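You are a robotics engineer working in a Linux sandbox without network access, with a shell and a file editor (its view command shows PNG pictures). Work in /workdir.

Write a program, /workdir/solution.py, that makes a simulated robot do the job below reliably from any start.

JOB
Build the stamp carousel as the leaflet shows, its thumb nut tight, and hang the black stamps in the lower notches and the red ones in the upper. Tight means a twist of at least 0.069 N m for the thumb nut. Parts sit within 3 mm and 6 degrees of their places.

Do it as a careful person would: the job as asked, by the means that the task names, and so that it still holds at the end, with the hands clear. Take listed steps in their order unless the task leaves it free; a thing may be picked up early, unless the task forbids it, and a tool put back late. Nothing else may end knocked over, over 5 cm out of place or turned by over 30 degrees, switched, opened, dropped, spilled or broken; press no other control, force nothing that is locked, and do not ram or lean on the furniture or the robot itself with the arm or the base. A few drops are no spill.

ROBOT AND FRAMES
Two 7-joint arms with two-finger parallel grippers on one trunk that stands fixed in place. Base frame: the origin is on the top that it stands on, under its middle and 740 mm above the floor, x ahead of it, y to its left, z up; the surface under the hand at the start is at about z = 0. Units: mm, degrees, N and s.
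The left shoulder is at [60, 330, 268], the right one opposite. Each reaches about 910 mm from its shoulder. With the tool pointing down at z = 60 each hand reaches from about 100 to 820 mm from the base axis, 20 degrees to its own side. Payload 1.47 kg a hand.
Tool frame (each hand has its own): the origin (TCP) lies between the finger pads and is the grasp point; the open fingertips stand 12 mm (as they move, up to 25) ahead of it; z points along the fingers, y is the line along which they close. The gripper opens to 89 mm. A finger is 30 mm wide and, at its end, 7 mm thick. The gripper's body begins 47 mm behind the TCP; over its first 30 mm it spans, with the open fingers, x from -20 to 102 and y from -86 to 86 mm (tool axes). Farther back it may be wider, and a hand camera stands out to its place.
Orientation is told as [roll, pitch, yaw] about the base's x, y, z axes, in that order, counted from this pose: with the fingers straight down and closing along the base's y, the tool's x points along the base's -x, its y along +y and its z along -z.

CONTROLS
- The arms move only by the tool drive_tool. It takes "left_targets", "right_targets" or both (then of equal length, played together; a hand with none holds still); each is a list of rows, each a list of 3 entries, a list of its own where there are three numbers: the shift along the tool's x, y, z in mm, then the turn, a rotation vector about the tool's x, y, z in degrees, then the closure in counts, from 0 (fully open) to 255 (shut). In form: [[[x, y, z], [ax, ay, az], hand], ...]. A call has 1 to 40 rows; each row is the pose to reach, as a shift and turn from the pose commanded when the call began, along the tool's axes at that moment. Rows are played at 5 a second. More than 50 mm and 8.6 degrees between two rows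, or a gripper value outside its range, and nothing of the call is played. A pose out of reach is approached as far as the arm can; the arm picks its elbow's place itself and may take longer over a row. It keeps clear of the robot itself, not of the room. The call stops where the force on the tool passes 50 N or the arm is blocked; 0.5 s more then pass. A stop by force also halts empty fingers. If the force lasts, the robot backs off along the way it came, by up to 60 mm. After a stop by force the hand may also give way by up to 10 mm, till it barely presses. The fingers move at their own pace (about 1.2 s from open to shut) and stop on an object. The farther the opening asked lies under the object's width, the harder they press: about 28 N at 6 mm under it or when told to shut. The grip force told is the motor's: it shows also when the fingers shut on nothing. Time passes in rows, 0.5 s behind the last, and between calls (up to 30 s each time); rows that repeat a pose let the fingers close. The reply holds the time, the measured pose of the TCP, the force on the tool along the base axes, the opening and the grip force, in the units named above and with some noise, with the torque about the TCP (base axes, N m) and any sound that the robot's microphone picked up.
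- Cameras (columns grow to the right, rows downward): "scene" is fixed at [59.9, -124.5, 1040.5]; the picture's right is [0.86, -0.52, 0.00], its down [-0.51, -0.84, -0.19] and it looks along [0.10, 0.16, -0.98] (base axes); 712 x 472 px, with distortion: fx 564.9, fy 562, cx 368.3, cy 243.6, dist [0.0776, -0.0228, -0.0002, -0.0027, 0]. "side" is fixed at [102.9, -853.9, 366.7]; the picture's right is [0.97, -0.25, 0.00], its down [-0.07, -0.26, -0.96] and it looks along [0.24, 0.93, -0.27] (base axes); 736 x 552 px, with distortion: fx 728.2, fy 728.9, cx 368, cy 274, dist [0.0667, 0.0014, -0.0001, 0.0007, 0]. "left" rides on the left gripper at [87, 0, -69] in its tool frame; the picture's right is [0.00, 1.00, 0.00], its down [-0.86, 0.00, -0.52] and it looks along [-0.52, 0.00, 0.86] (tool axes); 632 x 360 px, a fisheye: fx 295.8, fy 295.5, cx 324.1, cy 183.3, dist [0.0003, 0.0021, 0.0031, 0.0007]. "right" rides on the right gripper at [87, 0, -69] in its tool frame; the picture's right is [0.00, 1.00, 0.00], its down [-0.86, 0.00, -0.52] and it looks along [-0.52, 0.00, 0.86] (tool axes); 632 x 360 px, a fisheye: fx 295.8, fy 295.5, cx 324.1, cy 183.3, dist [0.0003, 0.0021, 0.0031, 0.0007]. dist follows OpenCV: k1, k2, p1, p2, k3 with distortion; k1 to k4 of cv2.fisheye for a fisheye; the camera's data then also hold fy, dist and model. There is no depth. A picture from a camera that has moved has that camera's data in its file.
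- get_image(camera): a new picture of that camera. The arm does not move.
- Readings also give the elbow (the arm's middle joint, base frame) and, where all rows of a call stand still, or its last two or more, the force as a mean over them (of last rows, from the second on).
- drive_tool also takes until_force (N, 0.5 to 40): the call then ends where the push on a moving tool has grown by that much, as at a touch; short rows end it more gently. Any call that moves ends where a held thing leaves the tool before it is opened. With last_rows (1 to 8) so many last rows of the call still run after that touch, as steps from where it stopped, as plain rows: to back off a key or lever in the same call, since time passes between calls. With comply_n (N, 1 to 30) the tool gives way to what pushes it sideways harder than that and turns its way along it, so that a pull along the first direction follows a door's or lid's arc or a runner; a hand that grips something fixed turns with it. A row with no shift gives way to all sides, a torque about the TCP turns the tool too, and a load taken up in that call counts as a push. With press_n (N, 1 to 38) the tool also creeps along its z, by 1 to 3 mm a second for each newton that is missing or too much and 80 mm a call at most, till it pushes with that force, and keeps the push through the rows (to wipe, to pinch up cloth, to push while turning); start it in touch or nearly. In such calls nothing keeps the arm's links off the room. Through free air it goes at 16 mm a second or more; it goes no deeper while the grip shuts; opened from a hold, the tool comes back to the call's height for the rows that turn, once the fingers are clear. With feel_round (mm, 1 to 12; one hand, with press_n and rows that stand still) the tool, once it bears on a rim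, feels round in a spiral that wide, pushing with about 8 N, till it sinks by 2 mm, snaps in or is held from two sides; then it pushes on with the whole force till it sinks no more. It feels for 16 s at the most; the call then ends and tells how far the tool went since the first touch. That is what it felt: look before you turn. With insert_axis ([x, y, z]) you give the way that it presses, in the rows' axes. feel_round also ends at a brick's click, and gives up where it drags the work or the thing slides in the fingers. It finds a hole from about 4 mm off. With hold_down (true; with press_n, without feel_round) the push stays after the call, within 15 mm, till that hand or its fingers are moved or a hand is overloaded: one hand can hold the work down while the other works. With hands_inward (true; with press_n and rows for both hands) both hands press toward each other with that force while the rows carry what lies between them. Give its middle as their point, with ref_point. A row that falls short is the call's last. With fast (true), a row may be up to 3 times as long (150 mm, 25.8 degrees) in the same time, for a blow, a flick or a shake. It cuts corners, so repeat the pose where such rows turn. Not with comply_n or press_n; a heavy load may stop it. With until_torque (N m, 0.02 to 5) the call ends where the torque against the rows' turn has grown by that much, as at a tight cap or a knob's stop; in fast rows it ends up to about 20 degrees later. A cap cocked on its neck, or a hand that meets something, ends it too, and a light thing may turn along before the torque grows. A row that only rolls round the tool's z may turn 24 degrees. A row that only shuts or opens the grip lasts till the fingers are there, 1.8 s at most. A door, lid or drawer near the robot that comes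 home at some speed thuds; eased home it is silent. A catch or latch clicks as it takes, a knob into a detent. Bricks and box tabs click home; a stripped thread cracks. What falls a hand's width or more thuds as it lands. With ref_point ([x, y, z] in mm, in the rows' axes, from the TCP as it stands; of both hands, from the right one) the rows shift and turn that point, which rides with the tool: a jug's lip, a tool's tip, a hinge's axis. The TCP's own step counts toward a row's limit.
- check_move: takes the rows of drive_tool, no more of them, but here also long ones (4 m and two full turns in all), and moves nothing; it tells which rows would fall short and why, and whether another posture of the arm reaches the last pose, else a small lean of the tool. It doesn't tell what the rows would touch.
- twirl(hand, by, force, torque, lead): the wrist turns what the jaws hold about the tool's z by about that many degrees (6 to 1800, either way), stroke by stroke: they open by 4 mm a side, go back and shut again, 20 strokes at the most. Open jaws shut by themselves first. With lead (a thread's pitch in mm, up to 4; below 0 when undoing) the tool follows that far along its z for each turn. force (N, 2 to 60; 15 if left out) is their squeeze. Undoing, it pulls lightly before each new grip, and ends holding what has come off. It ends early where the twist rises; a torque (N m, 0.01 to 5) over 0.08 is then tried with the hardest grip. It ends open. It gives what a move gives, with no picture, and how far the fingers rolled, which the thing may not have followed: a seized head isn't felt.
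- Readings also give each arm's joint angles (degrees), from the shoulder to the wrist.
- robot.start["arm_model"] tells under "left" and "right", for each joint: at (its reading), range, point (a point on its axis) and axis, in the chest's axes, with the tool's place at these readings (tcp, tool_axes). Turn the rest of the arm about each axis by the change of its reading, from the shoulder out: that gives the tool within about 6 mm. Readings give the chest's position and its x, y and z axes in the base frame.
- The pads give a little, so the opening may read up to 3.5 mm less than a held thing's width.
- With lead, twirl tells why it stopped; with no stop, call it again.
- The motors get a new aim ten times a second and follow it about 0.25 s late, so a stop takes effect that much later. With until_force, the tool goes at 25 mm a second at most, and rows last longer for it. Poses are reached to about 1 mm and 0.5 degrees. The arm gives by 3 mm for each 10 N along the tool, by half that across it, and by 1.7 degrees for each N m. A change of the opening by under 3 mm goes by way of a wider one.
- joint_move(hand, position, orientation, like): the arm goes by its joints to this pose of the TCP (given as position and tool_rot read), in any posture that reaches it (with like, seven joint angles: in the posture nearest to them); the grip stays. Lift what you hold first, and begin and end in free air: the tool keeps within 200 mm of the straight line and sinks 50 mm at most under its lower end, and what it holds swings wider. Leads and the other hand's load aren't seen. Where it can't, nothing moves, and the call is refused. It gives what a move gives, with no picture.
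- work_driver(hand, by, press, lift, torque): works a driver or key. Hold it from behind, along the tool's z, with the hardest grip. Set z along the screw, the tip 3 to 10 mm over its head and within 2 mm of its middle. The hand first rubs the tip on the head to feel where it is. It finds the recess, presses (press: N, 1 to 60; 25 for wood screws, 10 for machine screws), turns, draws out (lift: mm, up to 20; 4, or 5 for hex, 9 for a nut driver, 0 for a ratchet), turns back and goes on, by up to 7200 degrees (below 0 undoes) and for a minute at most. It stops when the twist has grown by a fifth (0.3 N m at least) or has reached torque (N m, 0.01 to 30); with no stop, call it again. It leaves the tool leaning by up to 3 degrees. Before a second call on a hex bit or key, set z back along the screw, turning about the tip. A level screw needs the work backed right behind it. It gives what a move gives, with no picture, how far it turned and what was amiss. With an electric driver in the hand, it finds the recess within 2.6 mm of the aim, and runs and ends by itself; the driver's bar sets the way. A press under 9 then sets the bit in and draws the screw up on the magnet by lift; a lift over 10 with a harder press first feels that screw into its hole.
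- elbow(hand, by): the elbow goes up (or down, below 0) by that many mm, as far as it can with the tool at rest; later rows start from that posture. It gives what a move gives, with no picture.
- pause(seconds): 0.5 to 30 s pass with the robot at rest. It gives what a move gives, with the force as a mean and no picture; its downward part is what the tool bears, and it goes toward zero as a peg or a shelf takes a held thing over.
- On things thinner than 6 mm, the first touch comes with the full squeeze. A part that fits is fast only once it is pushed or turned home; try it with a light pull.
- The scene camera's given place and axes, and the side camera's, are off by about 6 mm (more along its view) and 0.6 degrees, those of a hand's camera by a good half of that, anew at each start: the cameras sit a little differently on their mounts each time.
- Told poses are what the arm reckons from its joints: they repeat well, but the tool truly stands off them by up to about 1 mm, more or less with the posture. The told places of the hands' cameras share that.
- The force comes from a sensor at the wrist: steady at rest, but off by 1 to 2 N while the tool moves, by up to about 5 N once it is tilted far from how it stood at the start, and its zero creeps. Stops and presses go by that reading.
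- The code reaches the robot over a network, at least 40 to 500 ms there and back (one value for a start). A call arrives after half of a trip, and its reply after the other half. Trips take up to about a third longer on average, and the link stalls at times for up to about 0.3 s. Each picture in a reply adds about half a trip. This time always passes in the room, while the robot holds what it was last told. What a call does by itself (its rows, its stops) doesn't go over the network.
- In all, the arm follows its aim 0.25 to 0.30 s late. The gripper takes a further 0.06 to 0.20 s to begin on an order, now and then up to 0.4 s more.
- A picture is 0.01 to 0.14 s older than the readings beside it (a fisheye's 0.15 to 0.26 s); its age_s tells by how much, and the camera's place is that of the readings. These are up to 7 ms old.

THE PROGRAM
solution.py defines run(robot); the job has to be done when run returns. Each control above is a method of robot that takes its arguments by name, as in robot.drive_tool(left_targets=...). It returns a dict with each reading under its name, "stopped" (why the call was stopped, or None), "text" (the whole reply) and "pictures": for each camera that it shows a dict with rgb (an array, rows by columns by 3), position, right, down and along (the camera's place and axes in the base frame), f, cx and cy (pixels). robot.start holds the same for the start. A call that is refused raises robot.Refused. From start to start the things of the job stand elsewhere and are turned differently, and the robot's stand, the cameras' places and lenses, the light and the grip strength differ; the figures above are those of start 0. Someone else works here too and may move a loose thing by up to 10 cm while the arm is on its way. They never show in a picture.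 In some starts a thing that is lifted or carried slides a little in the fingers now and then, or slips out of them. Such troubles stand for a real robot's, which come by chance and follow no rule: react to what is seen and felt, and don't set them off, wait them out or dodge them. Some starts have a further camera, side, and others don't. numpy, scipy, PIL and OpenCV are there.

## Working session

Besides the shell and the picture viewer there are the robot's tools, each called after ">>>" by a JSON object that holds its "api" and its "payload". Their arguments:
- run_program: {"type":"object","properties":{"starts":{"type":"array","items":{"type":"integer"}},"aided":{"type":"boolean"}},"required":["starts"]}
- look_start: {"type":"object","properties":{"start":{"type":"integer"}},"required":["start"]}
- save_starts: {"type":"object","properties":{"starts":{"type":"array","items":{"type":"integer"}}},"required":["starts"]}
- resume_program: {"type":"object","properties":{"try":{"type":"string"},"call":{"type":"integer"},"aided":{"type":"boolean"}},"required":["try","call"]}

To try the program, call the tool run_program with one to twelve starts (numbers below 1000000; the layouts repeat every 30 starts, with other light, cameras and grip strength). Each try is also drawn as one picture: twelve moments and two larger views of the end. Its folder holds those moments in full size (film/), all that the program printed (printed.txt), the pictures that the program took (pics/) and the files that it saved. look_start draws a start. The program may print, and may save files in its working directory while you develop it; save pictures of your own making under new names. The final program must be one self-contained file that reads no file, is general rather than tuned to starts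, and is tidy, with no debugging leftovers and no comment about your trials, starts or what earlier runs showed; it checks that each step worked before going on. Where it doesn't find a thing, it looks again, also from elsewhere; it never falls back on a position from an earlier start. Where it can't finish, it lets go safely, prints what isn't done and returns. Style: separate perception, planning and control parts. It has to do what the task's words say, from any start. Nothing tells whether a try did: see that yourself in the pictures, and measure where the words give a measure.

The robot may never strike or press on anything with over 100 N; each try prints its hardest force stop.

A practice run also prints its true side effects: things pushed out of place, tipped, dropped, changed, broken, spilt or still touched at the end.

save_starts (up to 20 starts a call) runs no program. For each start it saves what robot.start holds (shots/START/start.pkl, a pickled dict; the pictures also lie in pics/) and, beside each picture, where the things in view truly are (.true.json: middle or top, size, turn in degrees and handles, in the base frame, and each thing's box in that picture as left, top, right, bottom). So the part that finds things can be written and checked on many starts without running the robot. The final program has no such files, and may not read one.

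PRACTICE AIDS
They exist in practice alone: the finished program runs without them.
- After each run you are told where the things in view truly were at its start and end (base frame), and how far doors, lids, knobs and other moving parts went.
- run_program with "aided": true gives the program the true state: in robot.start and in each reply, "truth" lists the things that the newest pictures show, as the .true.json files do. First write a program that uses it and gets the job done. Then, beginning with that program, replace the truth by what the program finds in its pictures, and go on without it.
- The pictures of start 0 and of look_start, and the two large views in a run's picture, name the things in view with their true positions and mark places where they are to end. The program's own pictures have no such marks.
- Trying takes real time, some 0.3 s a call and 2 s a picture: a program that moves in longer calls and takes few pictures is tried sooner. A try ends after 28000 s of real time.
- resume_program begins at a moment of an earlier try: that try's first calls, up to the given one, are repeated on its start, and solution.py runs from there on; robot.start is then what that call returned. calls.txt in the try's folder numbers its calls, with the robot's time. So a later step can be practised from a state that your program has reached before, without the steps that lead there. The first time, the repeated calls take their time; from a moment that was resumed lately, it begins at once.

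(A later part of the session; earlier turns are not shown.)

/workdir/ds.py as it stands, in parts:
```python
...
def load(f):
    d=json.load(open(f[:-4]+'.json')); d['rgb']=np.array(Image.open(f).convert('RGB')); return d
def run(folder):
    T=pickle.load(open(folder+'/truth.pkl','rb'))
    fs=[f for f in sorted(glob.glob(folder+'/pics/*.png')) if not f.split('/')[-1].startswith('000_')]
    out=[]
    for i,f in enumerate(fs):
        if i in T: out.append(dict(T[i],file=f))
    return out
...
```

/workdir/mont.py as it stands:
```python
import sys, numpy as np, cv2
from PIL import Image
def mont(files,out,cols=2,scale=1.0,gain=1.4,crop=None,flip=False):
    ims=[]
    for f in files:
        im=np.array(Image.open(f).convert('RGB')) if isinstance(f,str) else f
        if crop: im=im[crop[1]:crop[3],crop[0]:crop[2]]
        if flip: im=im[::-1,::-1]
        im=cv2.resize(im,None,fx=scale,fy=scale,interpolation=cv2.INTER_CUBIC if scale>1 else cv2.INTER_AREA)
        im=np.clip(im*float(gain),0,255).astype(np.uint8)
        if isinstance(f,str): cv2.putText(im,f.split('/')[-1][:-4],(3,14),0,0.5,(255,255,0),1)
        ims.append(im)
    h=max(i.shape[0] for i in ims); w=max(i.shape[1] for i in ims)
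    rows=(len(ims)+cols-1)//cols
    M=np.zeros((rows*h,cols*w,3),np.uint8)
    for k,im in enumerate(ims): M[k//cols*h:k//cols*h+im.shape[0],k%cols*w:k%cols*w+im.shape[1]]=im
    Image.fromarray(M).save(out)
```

```bash
cd /workdir && cat tmp/exp_truth.py
```

```text
import numpy as np, pickle, time
from scipy.spatial.transform import Rotation as Rot
R0=np.diag([-1.,1.,-1.])
def rpy2R(r): return Rot.from_euler('xyz',r,degrees=True).as_matrix()@R0
def tool(az,tilt=0.):
    return Rot.from_euler('z',az,degrees=True).as_matrix()@Rot.from_euler('y',-tilt,degrees=True).as_matrix()@R0
def counts(gap): return int(np.clip(round((88.8-gap)/0.349),0,255))
LOG=[]
class Arm:
    def __init__(s,robot,side,az=0,tilt=0,gap=89):
        s.r=robot; s.side=side; s.grip=counts(gap); s.last=robot.start; s.az=az; s.tilt=tilt; s.sync()
    def meas(s,rep=None):
        rep=rep or s.last
        return np.array(rep[s.side+'_position'],float), rpy2R(rep[s.side+'_tool_rot'])
    def sync(s): s.p,s.R=s.meas()
    def go(s,*ways,gap=None,step=40,astep=8,hold=0,**kw):
        if gap is not None: s.grip=counts(gap)
        cur=np.r_[s.p,s.az,s.tilt]; pts=[]
        for w in ways or [cur]:
            w=np.r_[w,cur[len(w):]]; d=w-cur
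            n=max(1,int(np.ceil(max(np.linalg.norm(d[:3])/step,np.hypot(d[3],d[4])/astep))))
            pts+=[cur+d*k/n for k in range(1,n+1)]; cur=w
        pts+=[cur]*hold
        while pts:
            part,pts=pts[:40],pts[40:]
            rows=[[(s.R.T@(c[:3]-s.p)).tolist(),Rot.from_matrix(s.R.T@tool(c[3],c[4])).as_rotvec(degrees=True).tolist(),s.grip] for c in part]
            rep=s.r.drive_tool(**{s.side+'_targets':rows},**kw); s.last=rep
            c=part[-1]; s.p,s.az,s.tilt=c[:3],c[3],c[4]; s.R=tool(c[3],c[4])
            s.show(rep)
            if rep['stopped'] or 'out of reach' in rep['text']: s.sync(); break
        return rep
    def show(s,rep):
        mp,mR=s.meas(rep); LOG.append({k:v for k,v in rep.items() if k!='pictures'})
        f=lambda v,n=1:','.join(f'{x:.{n}f}' for x in v)
        print(s.side[0],rep['time_s'],f(s.p,0),f([s.az,s.tilt],0),'e',f(mp-s.p),'a',f(Rot.from_matrix(mR@s.R.T).as_rotvec(degrees=True)),'F',f(rep[s.side+'_contact_force']),'T',f(rep[s.side+'_torque'],2),'g',rep[s.side+'_finger_gap'],rep[s.side+'_grip_force'],'q',f(rep[s.side+'_joint angles'],0),'STOP' if rep['stopped'] else '')
        ex=[l for l in rep['text'].split('\n') if not l.startswith(('time_s','left_','right_','chest','left joints','right joints'))]
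        if ex: print('   >>',[e[:260] for e in ex if 'changed by as much' not in e])
def at(G,g,az,tilt):
    return [*(np.array(G,float)-tool(az,tilt)@np.array([g[0],0,g[1]])),az,tilt]
def pic(robot,*cams,show=None):
    for c in cams:
        r=robot.get_image(camera=c)
        if show and 'truth' in r:
            print('   truth',c,[(t['name'][:9],t['centre'],t['yaw'],t['tilt']) for t in r['truth'] if any(k in t['name'] for k in show)])
    return r
def R2rpy(R): return Rot.from_matrix(R@R0).as_euler('xyz',degrees=True).tolist()
def jm(A,w,like):
    R=tool(w[3],w[4]); rep=A.r.joint_move(hand=A.side,position=list(map(float,w[:3])),orientation=R2rpy(R),like=like)
    A.last=rep; A.p=np.array(w[:3],float); A.az,A.tilt=w[3:]; A.R=R; A.show(rep); return rep
def check(A,*ways):
    rows=[[(A.R.T@(np.array(c[:3])-A.p)).tolist(),Rot.from_matrix(A.R.T@tool(c[3],c[4])).as_rotvec(degrees=True).tolist(),A.grip] for c in ways]
    r=A.r.check_move(**{A.side+'_targets':rows}); print('check',np.round(ways[-1]),r['text'][:330]); return r
def check(A,*ways):
    rows=[[(A.R.T@(np.array(c[:3])-A.p)).tolist(),Rot.from_matrix(A.R.T@tool(c[3],c[4])).as_rotvec(degrees=True).tolist(),A.grip] for c in ways]
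    r=A.r.check_move(**{A.side+'_targets':rows}); t=r['text']
    for a,b in (('hand would fall short',''),('the arm would meet',''),('degrees','d'),('no clear posture reaches the last pose from here','NOPOST'),('about the base axes',''),('it does with the tool turned by','ok if')): t=t.replace(a,b)
    print(np.round(ways[-1]).astype(int).tolist(),t[:170]); return r
class Kin:
    def __init__(s,m,side,chest=(0,0,268)):
        s.side=side
        s.q0=np.array(m['at']); s.pt=np.array(m['point'])+chest; s.ax=np.array(m['axis']); s.ax/=np.linalg.norm(s.ax,axis=1)[:,None]
        s.tcp=np.array(m['tcp'])+chest; s.R=np.array(m['tool_axes']).T; s.rng=np.array(m['range'])
    def fk(s,q):
        R=np.eye(3); t=np.zeros(3); P=[];A=[]
        Rs=Rot.from_rotvec(s.ax*np.radians(q-s.q0)[:,None]).as_matrix()
        for i in range(7):
            P.append(R@s.pt[i]+t); A.append(R@s.ax[i])
            t=t+R@(s.pt[i]-Rs[i]@s.pt[i]); R=R@Rs[i]
        return R@s.tcp+t,R@s.R,np.array(P),np.array(A)
    def posture(s,w):
        p=np.array(w[:3],float); R=tool(w[3],w[4]); sg=1 if s.side=='left' else -1
        d=p-R[:,2]*200-s.pt[0]; j1=-sg*np.degrees(np.arctan2(d[1],d[0]))
        j7=sg*(w[3]-180*sg)+j1
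        q=np.array([j1,0,0,110,0,70,j7]); free=[0,1,3,4,5,6]
        for _ in range(60):
            fp,fR,P,A=s.fk(q); e=np.r_[(p-fp)/200,Rot.from_matrix(R@fR.T).as_rotvec()]
            if np.linalg.norm(e)<1e-3: break
            J=np.vstack([np.cross(A,fp-P).T/200,A.T])[:,free]
            q[free]+=np.degrees(J.T@np.linalg.solve(J@J.T+1e-3*np.eye(6),e)).clip(-12,12)
        return q,np.linalg.norm(e)*200
TR={}
def u(a): return np.array([np.cos(np.radians(a)),np.sin(np.radians(a))])
class Quit(Exception): pass
def run(robot):
    import sys; sys.stdout=open('log.txt','w',buffering=1)
    try: job(robot)
    except Quit as e: print('QUIT',e)
    finally: pickle.dump(TR,open('truth.pkl','wb'))
def job(robot):
    S=robot.start; t0=time.time()
    A={s:Arm(robot,s,0,0,88) for s in ('left','right')}; K={s:Kin(S['arm_model'][s],s) for s in A}
    W=[dict(t) for t in S['truth']]
    def look(H,tag,cam=None):
        r=robot.get_image(camera=cam or H.side); TR[len(TR)]=dict(tag=tag,cam=cam or H.side,truth=r['truth'],last={k:v for k,v in H.last.items() if k not in('pictures','truth')}); return r['truth']
    def find(T,name,xy,rad=130,zmax=400):
        c=[t for t in T if name in t['name'] and t['centre'][2]<zmax and np.linalg.norm(np.array(t['centre'][:2])-xy[:2])<rad]
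        return min(c,key=lambda t:np.linalg.norm(np.array(t['centre'][:2])-xy[:2])) if c else None
    def goto(H,w):
        try: jm(H,w,K[H.side].posture(w)[0].tolist())
        except robot.Refused as e: print('refused',e); H.go(w)
    def must(rep):
        if rep['stopped'] or 'out of reach' in rep['text']: print('!!!',rep['stopped']); return False
        return True
    L,R=A['left'],A['right']
    def park(H,far=0):
        s=1 if H is L else -1
        H.go([*H.p[:2],max(H.p[2],340)]); goto(H,[370,s*867,350,s*120,0]); (goto(H,[-200,780,380,240,0]) if s>0 and far else 0)
    park(R); L.go([*L.p[:2],340]); goto(L,[400,330,350,120,0]); park(L)
    T=look(L,'start','scene'); ft=find(T,'foot',np.array([300,0])); C=np.array(ft['centre'][:2],float); yaw=ft['yaw']+90
    B=lambda x,y:C+u(yaw)*x+u(yaw+90)*y
    goto(R,[400,-330,350,-120,0])
    for k,(c,az) in enumerate([((0,-215),-180),((0,80),-200),((0,80),-120),((0,80),-40)]):
        w=[*(B(*c)+u(az)*10),290,az,-10]
        (goto(R,w) if k<2 else R.go(w)); look(R,'survey')
    park(R); goto(L,[400,330,350,120,0])
    for k,az in enumerate((110,190,270)):
        w=[*(B(0,150)+u(az)*10),290,az,-10]
        (goto(L,w) if k<1 else L.go(w)); look(L,'survey')
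    def inhand(H,name,tag):
        T=look(H,tag); p,Rm=H.meas(); t=find([t for t in T if abs(t['centre'][2]-p[2])<70],name,p,60)
        if t: print('   INHAND',tag,name,np.round(Rm.T@(np.array(t['centre'])-p),1),t['tilt'],round(t['yaw']-H.az)%360,H.last[H.side+'_finger_gap'])
        else: print('   INHAND',tag,name,'GONE')
        return t
    def lost(H,name):
        look(H,'lost'); T=look(H,'lost','scene'); print('   LOST',[(t['name'][:9],t['centre'],t['tilt']) for t in T if name in t['name']])
    def grab(H,name,xy,az,tilt,g,z,gap0,gap1,top):
        goto(H,[*xy,320,az,min(tilt,10)])
        for k in range(3):
            H.go([*(xy+u(az)*10),top+110,az,min(tilt,10)],gap=gap0); t=find(look(H,'pre '+name),name,xy,zmax=70)
            if t is None: t=find(look(H,'pre '+name,'scene'),name,xy,zmax=70)
            if t is None: raise Quit('no '+name)
            d=np.linalg.norm(t['centre'][:2]-xy); xy=np.array(t['centre'][:2],float)
            if d>4: print('   MOVED (look)',name,t,d); continue
            H.go(at([*xy,z+70],g,az,tilt)); must(H.go(at([*xy,z],g,az,tilt),step=20,until_force=5))
            t=find(look(H,'at '+name),name,xy,zmax=70)
            if t is None or np.linalg.norm(t['centre'][:2]-xy)>3:
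                print('   MOVED (grasp)',name,t); H.go([*H.p[:2],top+110]); continue
            break
        H.go(gap=gap1,hold=3); inhand(H,name,'closed')
        if not must(H.go(at([*xy,z+40],g,az,tilt),step=15)): lost(H,name); return None
        inhand(H,name,'lifted'); return xy
    def onpost(H,name,g,az,tilt,gz,seat,gap0):
        if not must(H.go([*H.p[:2],at([0,0,222+gz],g,az,tilt)[2]+15],at([*C,222+gz],g,az,tilt))): lost(H,name); raise Quit('lost')
        t=inhand(H,name,'hover')
        if t is None: lost(H,name); raise Quit('lost')
        H.go([*(H.p[:2]+np.where(abs(C-t['centre'][:2])>1.5,C-t['centre'][:2],0)),H.p[2]])
        for k in range(3):
            rep=H.go([*H.p[:2],at([0,0,seat+gz-4],g,az,tilt)[2]],step=10,until_force=4)
            zb=H.p[2]-at([0,0,gz],g,az,tilt)[2]; print('   bottom at',round(zb,1),'seat',seat,rep['stopped'])
            if zb<seat+9: break
            rep=H.go(hold=2,press_n=4,feel_round=2.5,insert_axis=(H.R.T@[0,0,-1]).tolist()); H.sync()
        inhand(H,name,'seated')
    def release(H,gap0):
        H.go(gap=gap0,hold=2); H.go([*(H.p-H.R[:,2]*60)],step=20); look(H,'released'); H.go([*H.p[:2],340])
    for name,xy,az,az1,tilt,g,z,gap1,top,seat in [('sleeve',B(90,105),255,240,40,(-2,12),55,11,73,26),('large',B(35,245),240,240,35,(9.6,20.8),20,17,26,91),('sleeve',B(-95,305),150,260,40,(-2,12),55,11,73,109),('small',B(-70,130),270,270,5,(0,18),21,17,26,174)]:
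        L.go([*(C+u(az1)*10),290,az1,0],gap=60); t=find(look(L,'foot'),'foot',C); C=np.array(t['centre'][:2],float)
        if grab(L,name,xy,az,tilt,g,z,45,gap1,top) is None: raise Quit('lost')
        onpost(L,name,g,az1,tilt,z-8,seat,45); release(L,45)
    park(L,1); goto(R,[400,-330,350,-120,0]); R.go([*C,330,-120,0]); look(R,'foot')
    if grab(R,'nut',B(-95,235),-215,0,(0,18),36,52,24,43) is None: raise Quit('lost')
    onpost(R,'nut',(0,18),-10,0,28,200,50)
    z=R.p[2]; turned=0; tight=False
    R.show=lambda r:print('   screw',r['time_s'],R.az,np.round(r['right_position'],1),r['right_contact_force'],r['right_torque'],r['right_finger_gap'],np.round(r['right_joint angles']),r['stopped'])
    def stroke(by,dz,step,**kw):
        n=int(np.ceil(abs(by)/step)); rows=[[[0,0,dz*k/n],[0,0,by*k/n],R.grip] for k in range(1,n+1)]
        rep=robot.drive_tool(right_targets=rows,**kw); R.last=rep; R.az-=by; R.p=R.p-[0,0,dz]; R.R=tool(R.az,0)
        if rep['stopped']:
            R.sync(); R.az+=(rep['right_tool_rot'][2]-R.az+180)%360-180
        R.show(rep); return rep
    R.go([*R.p[:2],R.p[2]-.5])
    for k in range(14):
        rep=stroke(240,1.25*240/360,20,until_torque=0.05)
        if rep['stopped']: break
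        R.go(gap=44,hold=1); stroke(-240,0,24); R.go(gap=24,hold=2)
    for k in range(8):
        rep=R.go(hold=3)
        if abs(rep['right_torque'][2])>0.13: break
        stroke(5,0,5)
    del R.show
    R.go(gap=50,hold=2); R.go([*R.p[:2],340]); T=look(R,'screwed'); print([(t['name'][:5],t['centre'],t['yaw']) for t in T if 'stamp' not in t['name']])
    yl=(find(T,'large',C)['yaw']+90+30)%60-30; ys=(find(T,'small',C)['yaw']+45)%90-45; C=np.array(find(T,'foot',C)['centre'][:2],float)
    g=(3,18)
    for name,xy,az0,az1,r,zp in [('black',B(75,-125),-210,-210+yl,68.5,95),('black',B(-75,-125),-180,30+yl,68.5,95),('black',B(0,-185),-150,-30+yl,68.5,95),('black',B(75,-245),-150,-150+yl,68.5,95),('black',B(-75,-245),-150,-90+yl,68.5,95),('red',B(0,-125),-240,-270+ys,37,178),('black',B(0,-305),-150,-270+yl,68.5,95),('red',B(-75,-185),-180,-180+ys,37,178),('red',B(0,-245),-150,-90+ys,37,178),('red',B(-75,-305),-150,ys,37,178)]:
        xy=grab(R,name,xy,az0,15,g,66,45,17,74)
        if xy is None: R.go([*R.p[:2],320],gap=45); continue
        rep=R.go(at([*xy,300],g,az0,15),at([*(C-u(az1)*(r+45)),300],g,az1,15),at([*(C-u(az1)*(r+45)),zp+18],g,az1,15),at([*(C-u(az1)*(r+30)),zp+17],g,az1,15))
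        if not must(rep) or inhand(R,name,'hover') is None: lost(R,name); R.go([*R.p[:2],320],gap=45); continue
        rep=R.go(at([*(C-u(az1)*(r-2)),zp+16],g,az1,15),step=4,until_force=2.5); inhand(R,name,'in')
        R.go([*(R.p[:2]-u(az1)*.5),R.p[2]-5],step=1.5,until_force=2)
        R.go(gap=40,hold=2); R.go([*(R.p-R.R[:,2]*40)],step=15); look(R,'hung'); R.go([*(R.p[:2]-u(az1)*30),320])
    for az in (-30,-150,-270): R.go([*(C+u(az)*0),330,az,0],gap=88); look(R,'end')
    print('real',time.time()-t0)
```

```bash
cd /workdir && cat dev.py ds.py tmp/t10.py tmp/t12.py
```

```text
import sys,pickle,json,os,glob,time; sys.path.insert(0,'/workdir')
for _f in sorted(glob.glob('/workdir/src/[a-e]_*.py')): exec(compile(open(_f).read(),_f,'exec'))
import ds
from mont import mont
np.set_printoptions(precision=2,suppress=True,linewidth=200)
SH={'foot':FOOT,'sleeve':SLEEVE,'large':LARGE_DISC,'small':SMALL_DISC,'nut':NUT,'black':BLACK_STAMP,'red':RED_STAMP}
def things(T):
    out=[]
    for t in T:
        s=[v for k,v in SH.items() if k in t['name']][0]
        if t['tilt']>3: continue
        out.append(Thing(s,np.array([*t['centre'][:2],t['foot_top_z'][0]],float),leaning(t['yaw'],0)))
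    return out
def draw(view,W,scale=2,gain=1.3):
    im=cv2.resize(np.clip(view.rgb*gain,0,255).astype(np.uint8),None,fx=scale,fy=scale,interpolation=cv2.INTER_CUBIC)
    col=[(0,255,0),(255,0,255),(0,255,255),(0,0,255),(255,255,0),(255,255,255)]
    for t in W:
        P,N,M=visible_outline(t,view,[o for o in W if o is not t])
        for u,m in zip((view.project(P)+.5)*scale-.5,M):
            if abs(u).max()<5000: cv2.circle(im,tuple((u*16).astype(int)),10,col[m],-1,cv2.LINE_AA,4)
    return im
R0=np.diag([-1.,1.,-1.])
def toolpose(e):
    l=e['last']; s=e['cam']
    return np.array(l[s+'_position'],float),Rotation.from_euler('xyz',l[s+'_tool_rot'],degrees=True).as_matrix()@R0,l[s+'_finger_gap']
_W={}
def woff(e):
    k=(e['file'].split('/pics')[0],e['cam'])
    if k not in _W:
        w=[]
        for x in ds.run(k[0]):
            if x['cam']==k[1]:
                p,R,g=toolpose(x); w.append(np.array(json.load(open(x['file'][:-4]+'.json'))['position'])-p-R@[86.68,0,-69.3])
        _W[k]=np.median(w,0)
    return _W[k]

def finger_corners(gap):
    tip = np.interp(gap, [30, 45, 65, 89], [25, 23, 19, 12])
    finger = [(x, gap / 2 + y, tip - z) for x in (-15, 15) for y, z in ((-0.5, -1.5), (9, -1.5), (-0.5, 60), (19, 40))]
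    link = [(x, gap / 2 + y, tip - z) for x in (-15, 18) for y, z in ((3, 45), (19, 45), (0, 80), (55, 80))]
    return [np.array(c)*[1,s,1] for c in (finger,link) for s in (-1,1)]
_B={};_C={}
def board_of(folder):
    if folder not in _B: _B[folder]=find_board(View(ds.load(ds.run(folder)[0]['file'])))
    return _B[folder]
def mkview(e,mount=np.zeros(6),bal=True):
    d=ds.load(e['file']); folder=e['file'].split('/pics')[0]
    if e['cam']!='scene': d['position']=d['position']-woff(e)
    v=View(d); v.shift(mount)
    if e['cam']!='scene':
        p,R,g=toolpose(e)
        for c in finger_corners(g): v.block(p+c@R.T)
    if bal:
        k=folder,e['cam']
        if k not in _C: _C[k]=mkview([x for x in ds.run(folder) if x['cam']==e['cam']][0],bal=False).colour_of(board_of(folder))
        v.balance(_C[k])
    return v
import pickle,glob,json,numpy as np
from PIL import Image
def load(f):
    d=json.load(open(f[:-4]+'.json')); d['rgb']=np.array(Image.open(f).convert('RGB')); return d
def run(folder):
    T=pickle.load(open(folder+'/truth.pkl','rb'))
    fs=[f for f in sorted(glob.glob(folder+'/pics/*.png')) if not f.split('/')[-1].startswith('000_')]
    out=[]
    for i,f in enumerate(fs):
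        if i in T: out.append(dict(T[i],file=f))
    return out
FOLDERS=sorted(glob.glob('runs/022_start*'),key=lambda s:int(s.split('start')[1]))
import sys; sys.path.insert(0,"."); from dev import *
from multiprocessing import Pool
MT=pickle.load(open('tmp/mounts_true.pkl','rb'))
def one(f):
    r=ds.run(f); b=board_of(f); T=things(r[0]['truth']); out=[]; P=b.grid(4)
    for side,kinds in (('left',[(FOOT,1),(LARGE_DISC,1),(SMALL_DISC,1),(NUT,1),(SLEEVE,2)]),('right',[(FOOT,1),(RED_STAMP,4),(BLACK_STAMP,6)])):
        V=[mkview(e,MT[f,side]) for e in r if e['tag']=='survey' and e['cam']==side][:3]; W=[]
        for sh,n in kinds:
            t0=time.time(); F=search(sh,V,P,W,count=n); W+=F
            err=[min(norm(t.origin-x.origin) for t in T if t.shape is sh) for x in F]
            out.append(f"{sh.name[:5]} {len(F)}/{n} e{max(err+[0]):.1f} {search.log[n-1:n+1]}")
    return f[14:]+' '+' | '.join(out)
if __name__=='__main__':
    for o in Pool(2).map(one,ds.FOLDERS): print(o)
import sys; sys.path.insert(0,"."); from dev import *
from collections import defaultdict
from multiprocessing import Pool
MT=pickle.load(open('tmp/mounts_true.pkl','rb'))
def one(f):
    r=ds.run(f); out=[]; sh=None
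    for i,e in enumerate(r):
        tag=e['tag']
        if tag.startswith(('pre','at')): sh=SH[tag.split()[1]]
        if e['cam']=='scene' or tag in('survey','foot','lost','end'): continue
        v=mkview(e,MT[f,e['cam']]); W=things(e['truth']); p,R,g=toolpose(e); az=azimuth_of(np.cross(R[:,1],UP))
        c=[t for t in W if t.shape is sh and norm((t.origin-p)[:2])<(50 if tag=='released' else 30)]
        if not c: continue
        t=min(c,key=lambda t:norm(t.middle-p)); O=[w for w in W if w is not t]; tag=sh.name[:5]+' '+tag.split()[0]
        if tag[6:] in('lifted','hover','in','closed'):
            if norm(t.middle-p)>70: continue
            t0=t.moved(UP*np.random.uniform(0,20 if sh is SLEEVE else 8)+np.r_[np.random.randn(2)*.4,0],UP*np.random.uniform(-6,6))
            dz=np.arange(-32,3.,1)[:,None]*UP; s,n=match(t0,[v],O,dz,slack=.3); t1=t0.moved(dz[s.argmax()])
            if sh.notches: t1=best_yaw(t1,[v],O)
            (F,),_=refine([t1],[freedom([.3,.3,4],[0,0,5 if sh.notches else 0],az)],[v],O,reaches=(6,4,2))
            sc=match(F,[v],O)[0][0]; miss=0
        else:
            F,sc=settle(t.moved(np.r_[np.random.randn(2)*1.,0]),[v],O)
            miss=max(settle(t.moved(heading(a)*np.random.uniform(25,50)),[v],O)[1] for a in (az+45,az+135,az+180,az+280))
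        out.append((tag,np.r_[((F.origin-t.origin)@rotation(UP*az)),wrap(F.yaw-t.yaw,360/sh.notches[0]) if sh.notches else 0,sc,miss],e['file']))
    return out
if __name__=='__main__':
    D=defaultdict(list); Fi=defaultdict(list)
    for o in Pool(2).map(one,ds.FOLDERS):
        for k,a,f in o: D[k].append(a); Fi[k].append(f)
    for k,a in sorted(D.items()): a=np.array(a); print(k.ljust(14),len(a),'sd',np.sqrt((a[:,:4]**2).mean(0)).round(1),'max',abs(a[:,:4]).max(0).round(1),'score',np.percentile(a[:,4],[0,20,50]),'miss',np.percentile(a[:,5],[50,100]),Fi[k][a[:,4].argmin()][14:])
```

View /workdir/start0/pics/000_scene.png

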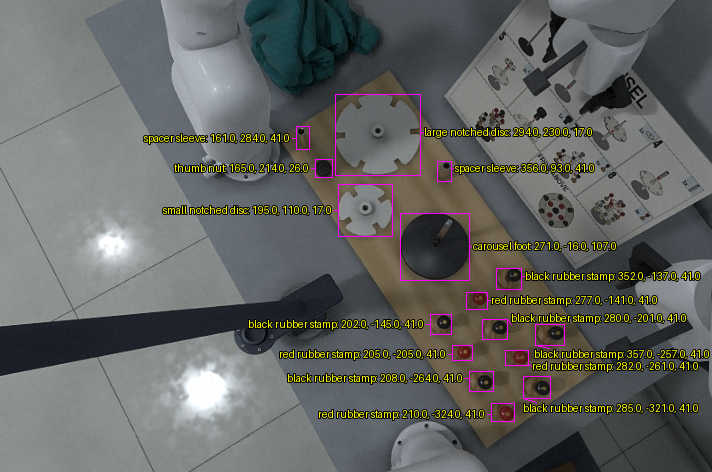

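```bash
cd /workdir && ls runs/022_start5 && ls runs/022_start5/pics | head -20 && head -c 5000 runs/022_start5/log.txt; cat mont.py; python3 -c "
import pickle
T=pickle.load(open('runs/022_start5/truth.pkl','rb'))
print(T[3]['truth'][0]); print([ (i,T[i]['tag']) for i in range(60)])
"
```

```text
calls.txt
film
film.png
log.txt
pics
printed.txt
solution.py
truth.pkl
000_left.json
000_left.png
000_right.json
000_right.png
000_scene.json
000_scene.png
000_side.json
000_side.png
009_scene.json
009_scene.png
013_right.json
013_right.png
015_right.json
015_right.png
018_right.json
018_right.png
020_right.json
020_right.png
027_left.json
027_left.png
r 0.9 379,-266,340 0,0 e -0.6,-0.4,-0.4 a 0.0,-0.2,0.0 F 0.1,0.1,-0.2 T -0.01,0.01,0.00 g 88.9 0.0 q 73,-45,-40,125,-27,92,-139 
r 4.6 370,-867,350 -120,0 e -0.4,0.3,-0.4 a 0.1,0.2,0.1 F 0.0,0.2,0.2 T -0.03,-0.01,0.00 g 88.9 0.0 q -60,36,0,46,-0,98,-120 
l 5.6 384,73,340 0,0 e -0.1,0.3,-0.6 a -0.1,-0.0,0.1 F 0.1,0.3,-0.2 T -0.02,0.02,-0.01 g 88.9 0.0 q 47,-13,-7,112,-2,81,-140 
l 8.1 400,330,350 120,0 e -0.2,0.4,0.0 a -0.2,-0.1,0.1 F -0.1,0.2,-0.2 T -0.02,-0.02,0.01 g 88.9 0.0 q 1,-27,-1,122,-0,84,-60 
l 9.0 400,330,350 120,0 e 0.0,0.1,-0.2 a -0.2,-0.1,-0.1 F -0.2,0.2,-0.1 T -0.02,-0.02,0.01 g 88.9 0.1 q 1,-27,-1,122,-0,84,-60 
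l 12.3 370,867,350 120,0 e 0.8,-1.0,-0.1 a 0.1,-0.0,-0.0 F 0.0,-0.1,-0.1 T 0.02,0.00,-0.01 g 88.9 0.0 q -59,36,-2,47,1,97,-120 
r 15.0 400,-330,350 -120,0 e -0.7,0.6,-0.4 a -0.2,0.1,-0.1 F 0.0,0.0,0.2 T 0.00,-0.01,0.00 g 88.9 0.0 q 1,-27,-0,122,-0,84,-60 
r 17.7 277,-230,290 -180,-10 e -0.5,0.1,0.0 a -0.1,-0.0,0.1 F 0.4,0.2,0.5 T -0.02,0.06,-0.01 g 88.9 0.1 q 28,-58,1,152,-4,77,29 
r 20.9 278,68,290 -200,-10 e 0.1,-0.6,0.3 a 0.2,-0.1,0.0 F 0.0,0.0,0.2 T 0.00,0.00,0.01 g 88.9 0.1 q 65,-6,1,114,-10,72,89 
r 23.9 282,56,290 -120,-10 e 0.2,-0.7,0.1 a -0.1,-0.3,0.2 F 0.0,0.3,0.0 T -0.04,-0.01,0.00 g 88.9 0.0 q 72,-14,-11,124,-4,60,3 
r 27.1 295,59,290 -40,-10 e -0.1,-0.7,0.4 a 0.2,-0.1,0.2 F -0.3,0.3,0.3 T -0.04,-0.06,0.01 g 88.9 0.0 q 77,-6,-22,114,8,71,-87 
r 29.3 295,59,340 -40,-10 e 0.6,0.1,-0.1 a 0.1,-0.2,0.1 F -0.3,0.1,0.2 T -0.01,-0.06,0.00 g 88.9 0.1 q 76,-6,-21,106,8,79,-86 
r 33.1 370,-867,350 -120,0 e -0.1,0.1,-0.5 a 0.1,-0.0,0.1 F 0.0,0.1,0.1 T -0.02,-0.01,0.00 g 88.9 0.1 q -60,36,0,46,-0,98,-120 
l 36.4 400,330,350 120,0 e 0.5,0.5,-0.2 a 0.1,0.0,-0.1 F 0.3,0.4,0.0 T -0.06,0.06,0.00 g 88.9 0.0 q 0,-26,-0,122,-0,84,-60 
l 38.0 284,144,290 110,-10 e -0.2,-0.1,0.0 a 0.2,-0.2,0.0 F -0.2,-0.3,0.3 T 0.03,0.00,0.01 g 88.9 0.0 q 35,-46,0,146,6,71,-36 
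l 41.0 277,133,290 190,-10 e 0.1,0.8,0.1 a -0.0,0.1,0.1 F 0.1,-0.1,0.0 T 0.03,0.02,0.00 g 88.9 0.1 q 12,-48,26,144,13,74,39 
l 44.1 287,125,290 270,-10 e 0.8,0.4,0.3 a -0.1,-0.2,0.1 F 0.1,0.4,-0.2 T -0.05,0.03,0.00 g 88.9 0.0 q -16,-46,46,131,21,88,108 
l 45.9 282,-24,290 240,0 e -0.1,0.1,0.2 a -0.0,0.1,-0.1 F 0.0,0.2,0.0 T -0.03,0.02,0.00 g 60.0 0.0 q -15,-28,60,118,25,78,96 
l 48.5 377,90,320 255,10 e 0.5,0.2,0.4 a -0.1,0.1,-0.2 F 0.0,0.3,0.1 T -0.03,-0.02,0.02 g 60.0 0.1 q 32,-18,0,122,10,74,104 
l 50.1 374,80,183 255,10 e 0.7,0.6,-0.1 a -0.1,0.1,-0.0 F -0.1,0.3,0.1 T -0.02,-0.01,0.01 g 44.8 0.0 q 32,-12,2,139,13,51,101 
l 51.9 379,99,133 255,40 e 0.3,0.7,0.2 a -0.0,-0.1,0.1 F -0.3,0.4,0.0 T -0.04,-0.07,0.10 g 44.8 0.1 q 31,-5,-13,145,53,52,54 
l 55.5 379,99,63 255,40 e 0.4,0.7,0.2 a 0.1,-0.1,0.1 F -0.2,0.3,0.1 T -0.03,-0.07,0.08 g 44.8 0.0 q 31,7,-12,144,64,47,41 
l 57.9 379,99,63 255,40 e 0.4,0.7,0.5 a 0.1,-0.1,0.1 F -0.4,0.2,0.4 T -0.02,-0.09,0.09 g 16.7 14.1 q 31,7,-12,144,64,47,41 
   INHAND closed sleeve [ 6.7 -0.3 23.6] 1 23 16.7
l 59.6 379,99,103 255,40 e 0.2,1.0,-0.2 a 0.2,-0.1,0.1 F -0.2,0.3,-0.4 T -0.06,-0.05,0.08 g 16.7 14.8 q 31,-0,-12,145,58,49,49 
   INHAND lifted sleeve [ 6.   0.  23.2] 1 23 16.7
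l 62.4 292,-7,277 240,40 e -0.6,0.7,-0.3 a -0.1,-0.1,-0.1 F -0.4,0.4,0.0 T -0.03,-0.07,0.09 g 16.7 15.3 q 39,-19,-3,136,44,65,77 
   INHAND hover sleeve [ 6.8 -0.  23.8] 1 23 16.7
l 63.7 292,-7,277 240,40 e -0.1,1.0,-0.0 a -0.2,-0.1,0.0 F -0.3,0.2,-0.1 T -0.03,-0.06,0.08 g 16.7 14.7 q 39,-19,-3,136,44,65,77 
l 72.6 292,-7,77 240,40 e 0.4,0.6,4.3 a -0.2,-0.1,0.0 F -0.2,0.2,-0.2 T -0.03,-0.06,0.09 g 16.7 15.4 q 41,4,-1,144,65,44,47 STOP
   >> []
   bottom at 26.3 seat 26 stopped in row 20 (left hand): the force on the tool changed by as much as was asked; the commanded pose now lies on the row's line, as far along as the tool got
   INHAND seated sleeve [ 6.7 -0.1 23.4] 0 23 16.7
l 74.2 292,-6,81 240,40 e 0.0,-0.2,-0.1 a 0.3,-0.0,0.1 F 0.0,0.3,0.2 T -0.03,-0.04,0.07 g 45.2 0.1 q 41,4,-1,144,64,44,47 
l 75.9 311,27,127 240,40 e -0.2,-0.3,0.0 a 0.3,-0.0,0.1 F -0.1,0.2,0.1 T -0.03,-0.06,0.06 g 45.2 0.1 q 37,-4,-4,145,54,52,53 
l 79.0 311,27,340 240,40 e 0.7,-1.6,-0.6 a 0.3,-0.0,-0.0 F -0.3,0.3,0.0 T -0.05,-0.06,0.07 g 45.2 0.1 q 33,-21,-4,127,39,78,79 
l 80.8 282,-24,290 240,0 e 0.2,-2.1,-0.8 a 0.3,0.1,0.2 F 0.0,-0.1,0.1 T 0.02,0.01,0.00 g 60.0 0.0 q 34,-12,22,119,4,73,114 
l 82.8 322,230,320 240,10 e 0.1,0.0,-0.4 a -0.1,0.0,0.2 F 0.2,0.1,0.0 T -0.02,0.03,0.02 g 60.0 0.0 q 11,-37,1,134,10,86,71 
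l 84.5 317,221,136 240,10 e -0.2,-0.0,-0.7 a 0.1,0.3,0.1 F -0.1,0.2,0.2 T -0.02,-0.02,0.02 g 45.2 0.1 q 12,-29,4,160,15,53,67 
l 86.4 324,234,113 240,35 e 0.4,0.3,-0.0 a 0.0,-0.3,-0.0 F 0.0,0.1,0.3 T -0.01,-0.04,0.05 g 45.2 0.1 q 12,-12,-14,153,31,62,39 
l 90.0 324,234,43 240,35 e -0.0,-0.0,-0.7 a 0.0,0.1,-0.1 F -0.2,-0.1,0.3 T 0.01,-0.06,0.06 g 45.2 0.0 q 14,2,-13,153,40,52,28 
l 92.4 324,234,43 240,35 e -0.0,0.2,-0.4 a 0.1,0.1,-0.0 F 0.0,0.1,0.3 T -0.05,-0.06,0.08 g 23.2 14.6 q 14,2,-13,153,40,52,28 
   INHAND closed large [11.7 -0.3 22.5import sys, numpy as np, cv2
from PIL import Image
def mont(files,out,cols=2,scale=1.0,gain=1.4,crop=None,flip=False):
    ims=[]
    for f in files:
        im=np.array(Image.open(f).convert('RGB')) if isinstance(f,str) else f
        if crop: im=im[crop[1]:crop[3],crop[0]:crop[2]]
        if flip: im=im[::-1,::-1]
        im=cv2.resize(im,None,fx=scale,fy=scale,interpolation=cv2.INTER_CUBIC if scale>1 else cv2.INTER_AREA)
        im=np.clip(im*float(gain),0,255).astype(np.uint8)
        if isinstance(f,str): cv2.putText(im,f.split('/')[-1][:-4],(3,14),0,0.5,(255,255,0),1)
        ims.append(im)
    h=max(i.shape[0] for i in ims); w=max(i.shape[1] for i in ims)
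    rows=(len(ims)+cols-1)//cols
    M=np.zeros((rows*h,cols*w,3),np.uint8)
    for k,im in enumerate(ims): M[k//cols*h:k//cols*h+im.shape[0],k%cols*w:k%cols*w+im.shape[1]]=im
    Image.fromarray(M).save(out)
{'name': 'carousel foot', 'centre': [287.0, -15.0, 107.0], 'size': [128.0, 128.0, 198.0], 'yaw': -90.0, 'tilt': 0, 'foot_top_z': [8.0, 207.0]}
[(0, 'start'), (1, 'survey'), (2, 'survey'), (3, 'survey'), (4, 'survey'), (5, 'survey'), (6, 'survey'), (7, 'survey'), (8, 'foot'), (9, 'pre sleeve'), (10, 'at sleeve'), (11, 'closed'), (12, 'lifted'), (13, 'hover'), (14, 'seated'), (15, 'released'), (16, 'foot'), (17, 'pre large'), (18, 'at large'), (19, 'closed'), (20, 'lifted'), (21, 'hover'), (22, 'seated'), (23, 'released'), (24, 'foot'), (25, 'pre sleeve'), (26, 'at sleeve'), (27, 'closed'), (28, 'lifted'), (29, 'hover'), (30, 'seated'), (31, 'released'), (32, 'foot'), (33, 'pre small'), (34, 'at small'), (35, 'closed'), (36, 'lifted'), (37, 'hover'), (38, 'seated'), (39, 'released'), (40, 'foot'), (41, 'pre nut'), (42, 'at nut'), (43, 'closed'), (44, 'lifted'), (45, 'hover'), (46, 'seated'), (47, 'screwed'), (48, 'pre black'), (49, 'at black'), (50, 'closed'), (51, 'lost'), (52, 'lost'), (53, 'pre black'), (54, 'at black'), (55, 'closed'), (56, 'lifted'), (57, 'hover'), (58, 'in'), (59, 'hung')]
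```

```bash
cd /workdir && python3 -c "
import ds; from mont import mont
r=ds.run('runs/022_start5')
mont([r[i]['file'] for i in (9,10,11,13,14,15,16,21,31)],'tmp/m.png',cols=3,scale=0.9)
"
```

```text
(no output)
```

View /workdir/tmp/m.png

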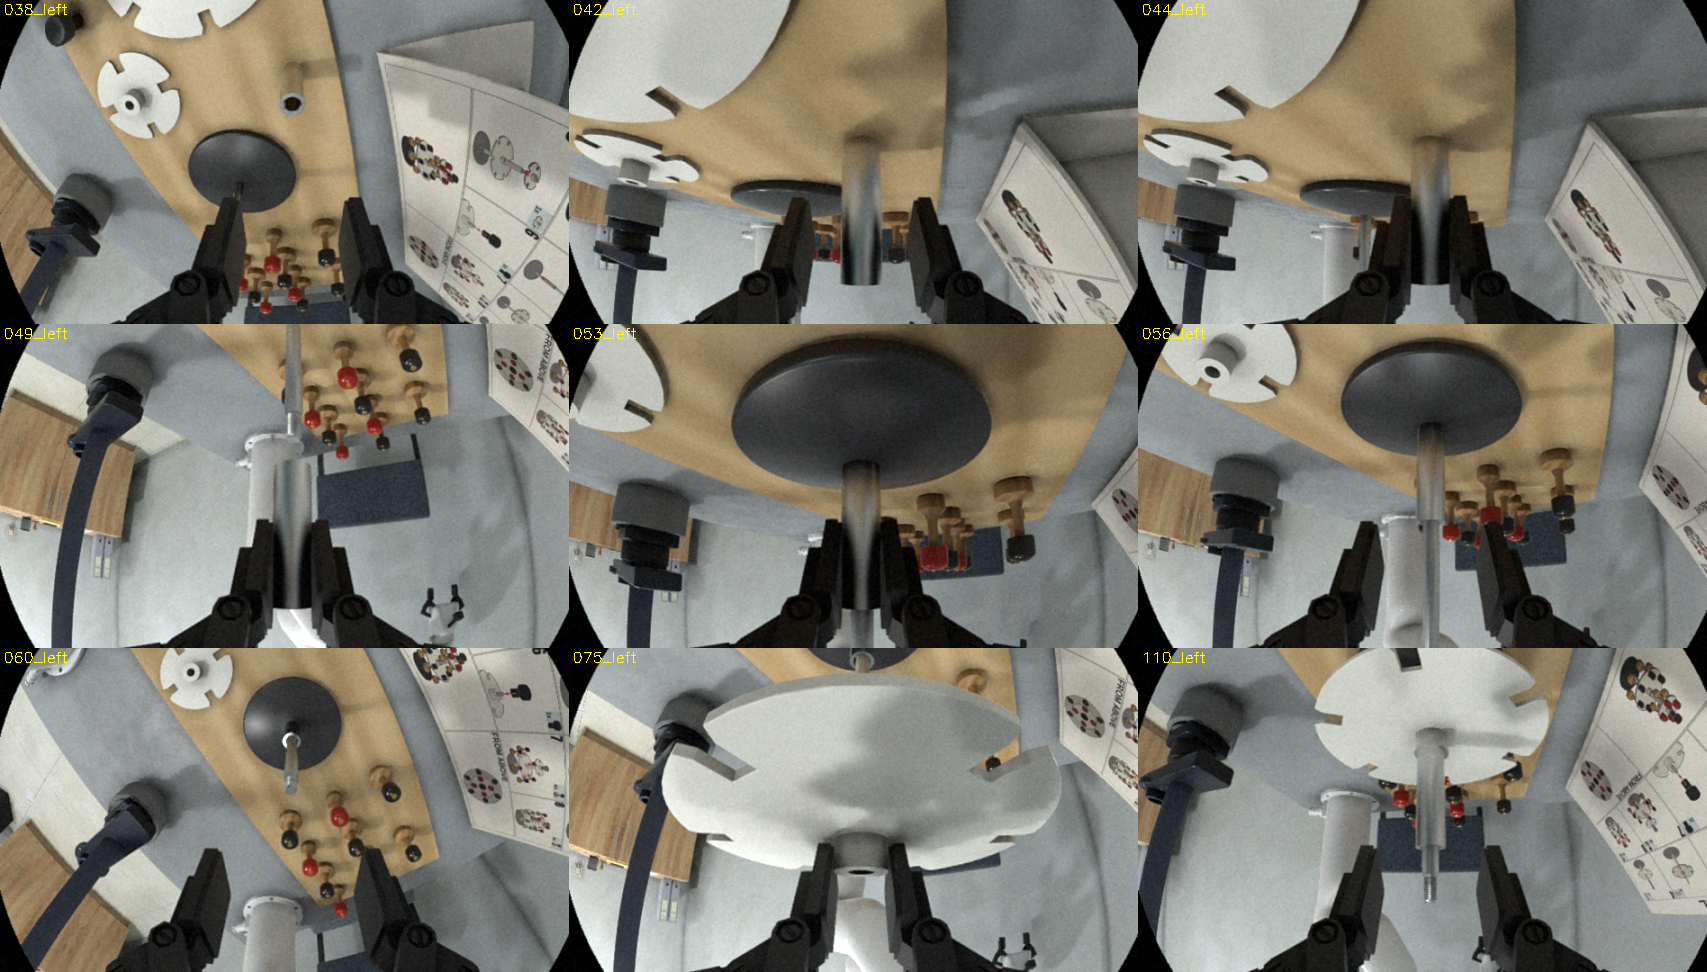

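```bash
cd /workdir && for s in 1 5 6 7 8 9 10 11 12 13 22 29; do echo "== $s: $(grep -h 'bottom at' runs/022_start$s/log.txt | awk '{printf "%s/%s ",$3,$5}') | $(grep -h -E 'LOST|QUIT|MOVED' runs/022_start$s/log.txt | cut -c1-22 | tr '\n' ';')"; done; grep -n -A14 "INHAND hover thumb\|INHAND hover nut" runs/022_start5/log.txt | cut -c1-230 | head -30; grep -h "twirl" -r runs/013*/calls.txt | head -3; grep -h -i -m3 "roll" runs/013*/printed.txt | cut -c1-600
```

```text
== 1: 26.5/26 188.0/91 91.0/91 108.8/109 174.4/174 199.7/200  | 
== 5: 26.3/26 189.4/91 90.7/91 108.9/109 174.2/174 200.6/200  |    LOST [('black rub',;
== 6: 25.9/26 91.4/91 188.5/109 109.1/109 173.8/174 206.1/200  | 
== 7: 188.7/26 26.0/26 187.4/91 90.8/91 109.3/109 174.0/174 200.4/200  | 
== 8: 26.0/26 91.4/91 109.3/109 174.2/174 206.6/200  | 
== 9: 26.0/26 91.3/91 108.6/109 174.2/174 200.0/200  | 
== 10: 189.1/26 26.3/26 91.7/91 190.2/109 108.8/109 173.9/174 205.6/200  | 
== 11: 25.8/26 91.3/91 108.8/109 174.0/174 200.7/200  |    MOVED (grasp) black;   MOVED (look) black ;   LOST [('black rub',;
== 12: 188.3/26 25.8/26 187.5/91 90.7/91 188.5/109 109.0/109 174.0/174 202.9/200  |    MOVED (grasp) nut {;   MOVED (look) nut {';
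== 13: 26.6/26 90.7/91 108.6/109 174.0/174 205.7/200  | 
== 22: 25.7/26 90.6/91 214.0/109 212.3/109 212.3/109 188.0/174 170.0/174 201.5/200  |    MOVED (grasp) large;   MOVED (look) large ;   MOVED (look) nut {';   MOVED (look) black ;   MOVED (look) black ;   MOVED (look) red {';
== 29: 26.0/26 90.2/91 108.8/109 174.0/174 203.4/200  |    MOVED (grasp) black;   MOVED (look) black ;   LOST [('red rubbe',;
113:   INHAND hover nut [-0.6 -1.3 29.1] 1 125 31.2
114-r 219.8 287,-15,268 -10,0 e -0.1,0.2,0.2 a 0.1,-0.1,-0.2 F 0.0,-0.3,0.0 T 0.05,-0.01,0.01 g 31.2 14.8 q 65,-17,-10,128,-3,69,-113 
115-r 221.9 287,-15,242 -10,0 e 0.5,0.7,4.6 a 0.3,-0.2,-0.2 F 0.1,0.3,0.8 T 0.05,-0.03,0.01 g 31.2 15.3 q 65,-17,-10,131,-3,65,-113 STOP
116-   >> []
117-   bottom at 200.6 seat 200 stopped in row 3 (right hand): the force on the tool changed by as much as was asked; the commanded pose now lies on the row's line, as far along as the tool got
118-   INHAND seated nut [ 0.5 -0.9 28.6] 0 125 31.2
119-   screw 223.2 -10.0 [287.5 -14.1 246.6] [2.2, 0.8, -0.1] [0.2, -0.14, 0.0] 31.2 [  65.  -16.  -10.  130.   -3.   66. -113.] None
120-   screw 228.7 -250.0 [286.9 -14.6 245.9] [2.1, 0.6, 1.3] [0.09, -0.14, 0.03] 31.2 [ 34. -17.  18. 130.   5.  66. 120.] None
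121-   screw 230.2 -250.0 [287.2 -14.6 245.4] [-0.1, -0.2, 0.4] [0.03, -0.01, 0.02] 44.5 [ 34. -17.  18. 130.   6.  66. 119.] None
122-   screw 233.0 -10.0 [287.  -14.7 245.7] [0.2, -0.1, -0.1] [0.01, 0.02, 0.02] 44.5 [  63.  -16.   -8.  130.   -2.   66. -114.] None
123-   screw 235.3 -10.0 [287.1 -14.4 245.6] [0.1, 0.0, 0.1] [0.02, -0.04, 0.02] 31.2 [  63.  -16.   -8.  130.   -2.   66. -114.] None
124-   screw 240.0 -250.0 [287.5 -14.9 244.7] [0.6, -2.6, 1.1] [0.05, -0.1, 0.01] 31.2 [ 35. -17.  18. 130.   5.  66. 120.] None
125-   screw 241.5 -250.0 [287.1 -14.8 244.5] [0.0, -0.1, 0.1] [0.02, -0.01, 0.01] 44.1 [ 35. -17.  18. 131.   6.  66. 119.] None
126-   screw 244.3 -10.0 [286.7 -14.9 244.2] [-0.4, 0.2, 0.5] [-0.02, -0.03, 0.02] 44.1 [  63.  -16.   -8.  131.   -2.   66. -114.] None
127-   screw 246.6 -10.0 [286.6 -14.8 244.4] [-0.4, -0.2, 0.6] [0.03, -0.07, 0.02] 31.2 [  63.  -16.   -8.  131.   -2.   66. -114.] None
103 168.6 s twirl
105 221.9 s twirl
107 291.1 s twirl
   >> ['fingers rolled: 360.0', 'strokes: 3']
{'stopped': None, 'time_s': 168.6, 'fingers rolled': 360.0, 'strokes': 3}
   >> ['fingers rolled: 720.0', 'strokes: 6']
```

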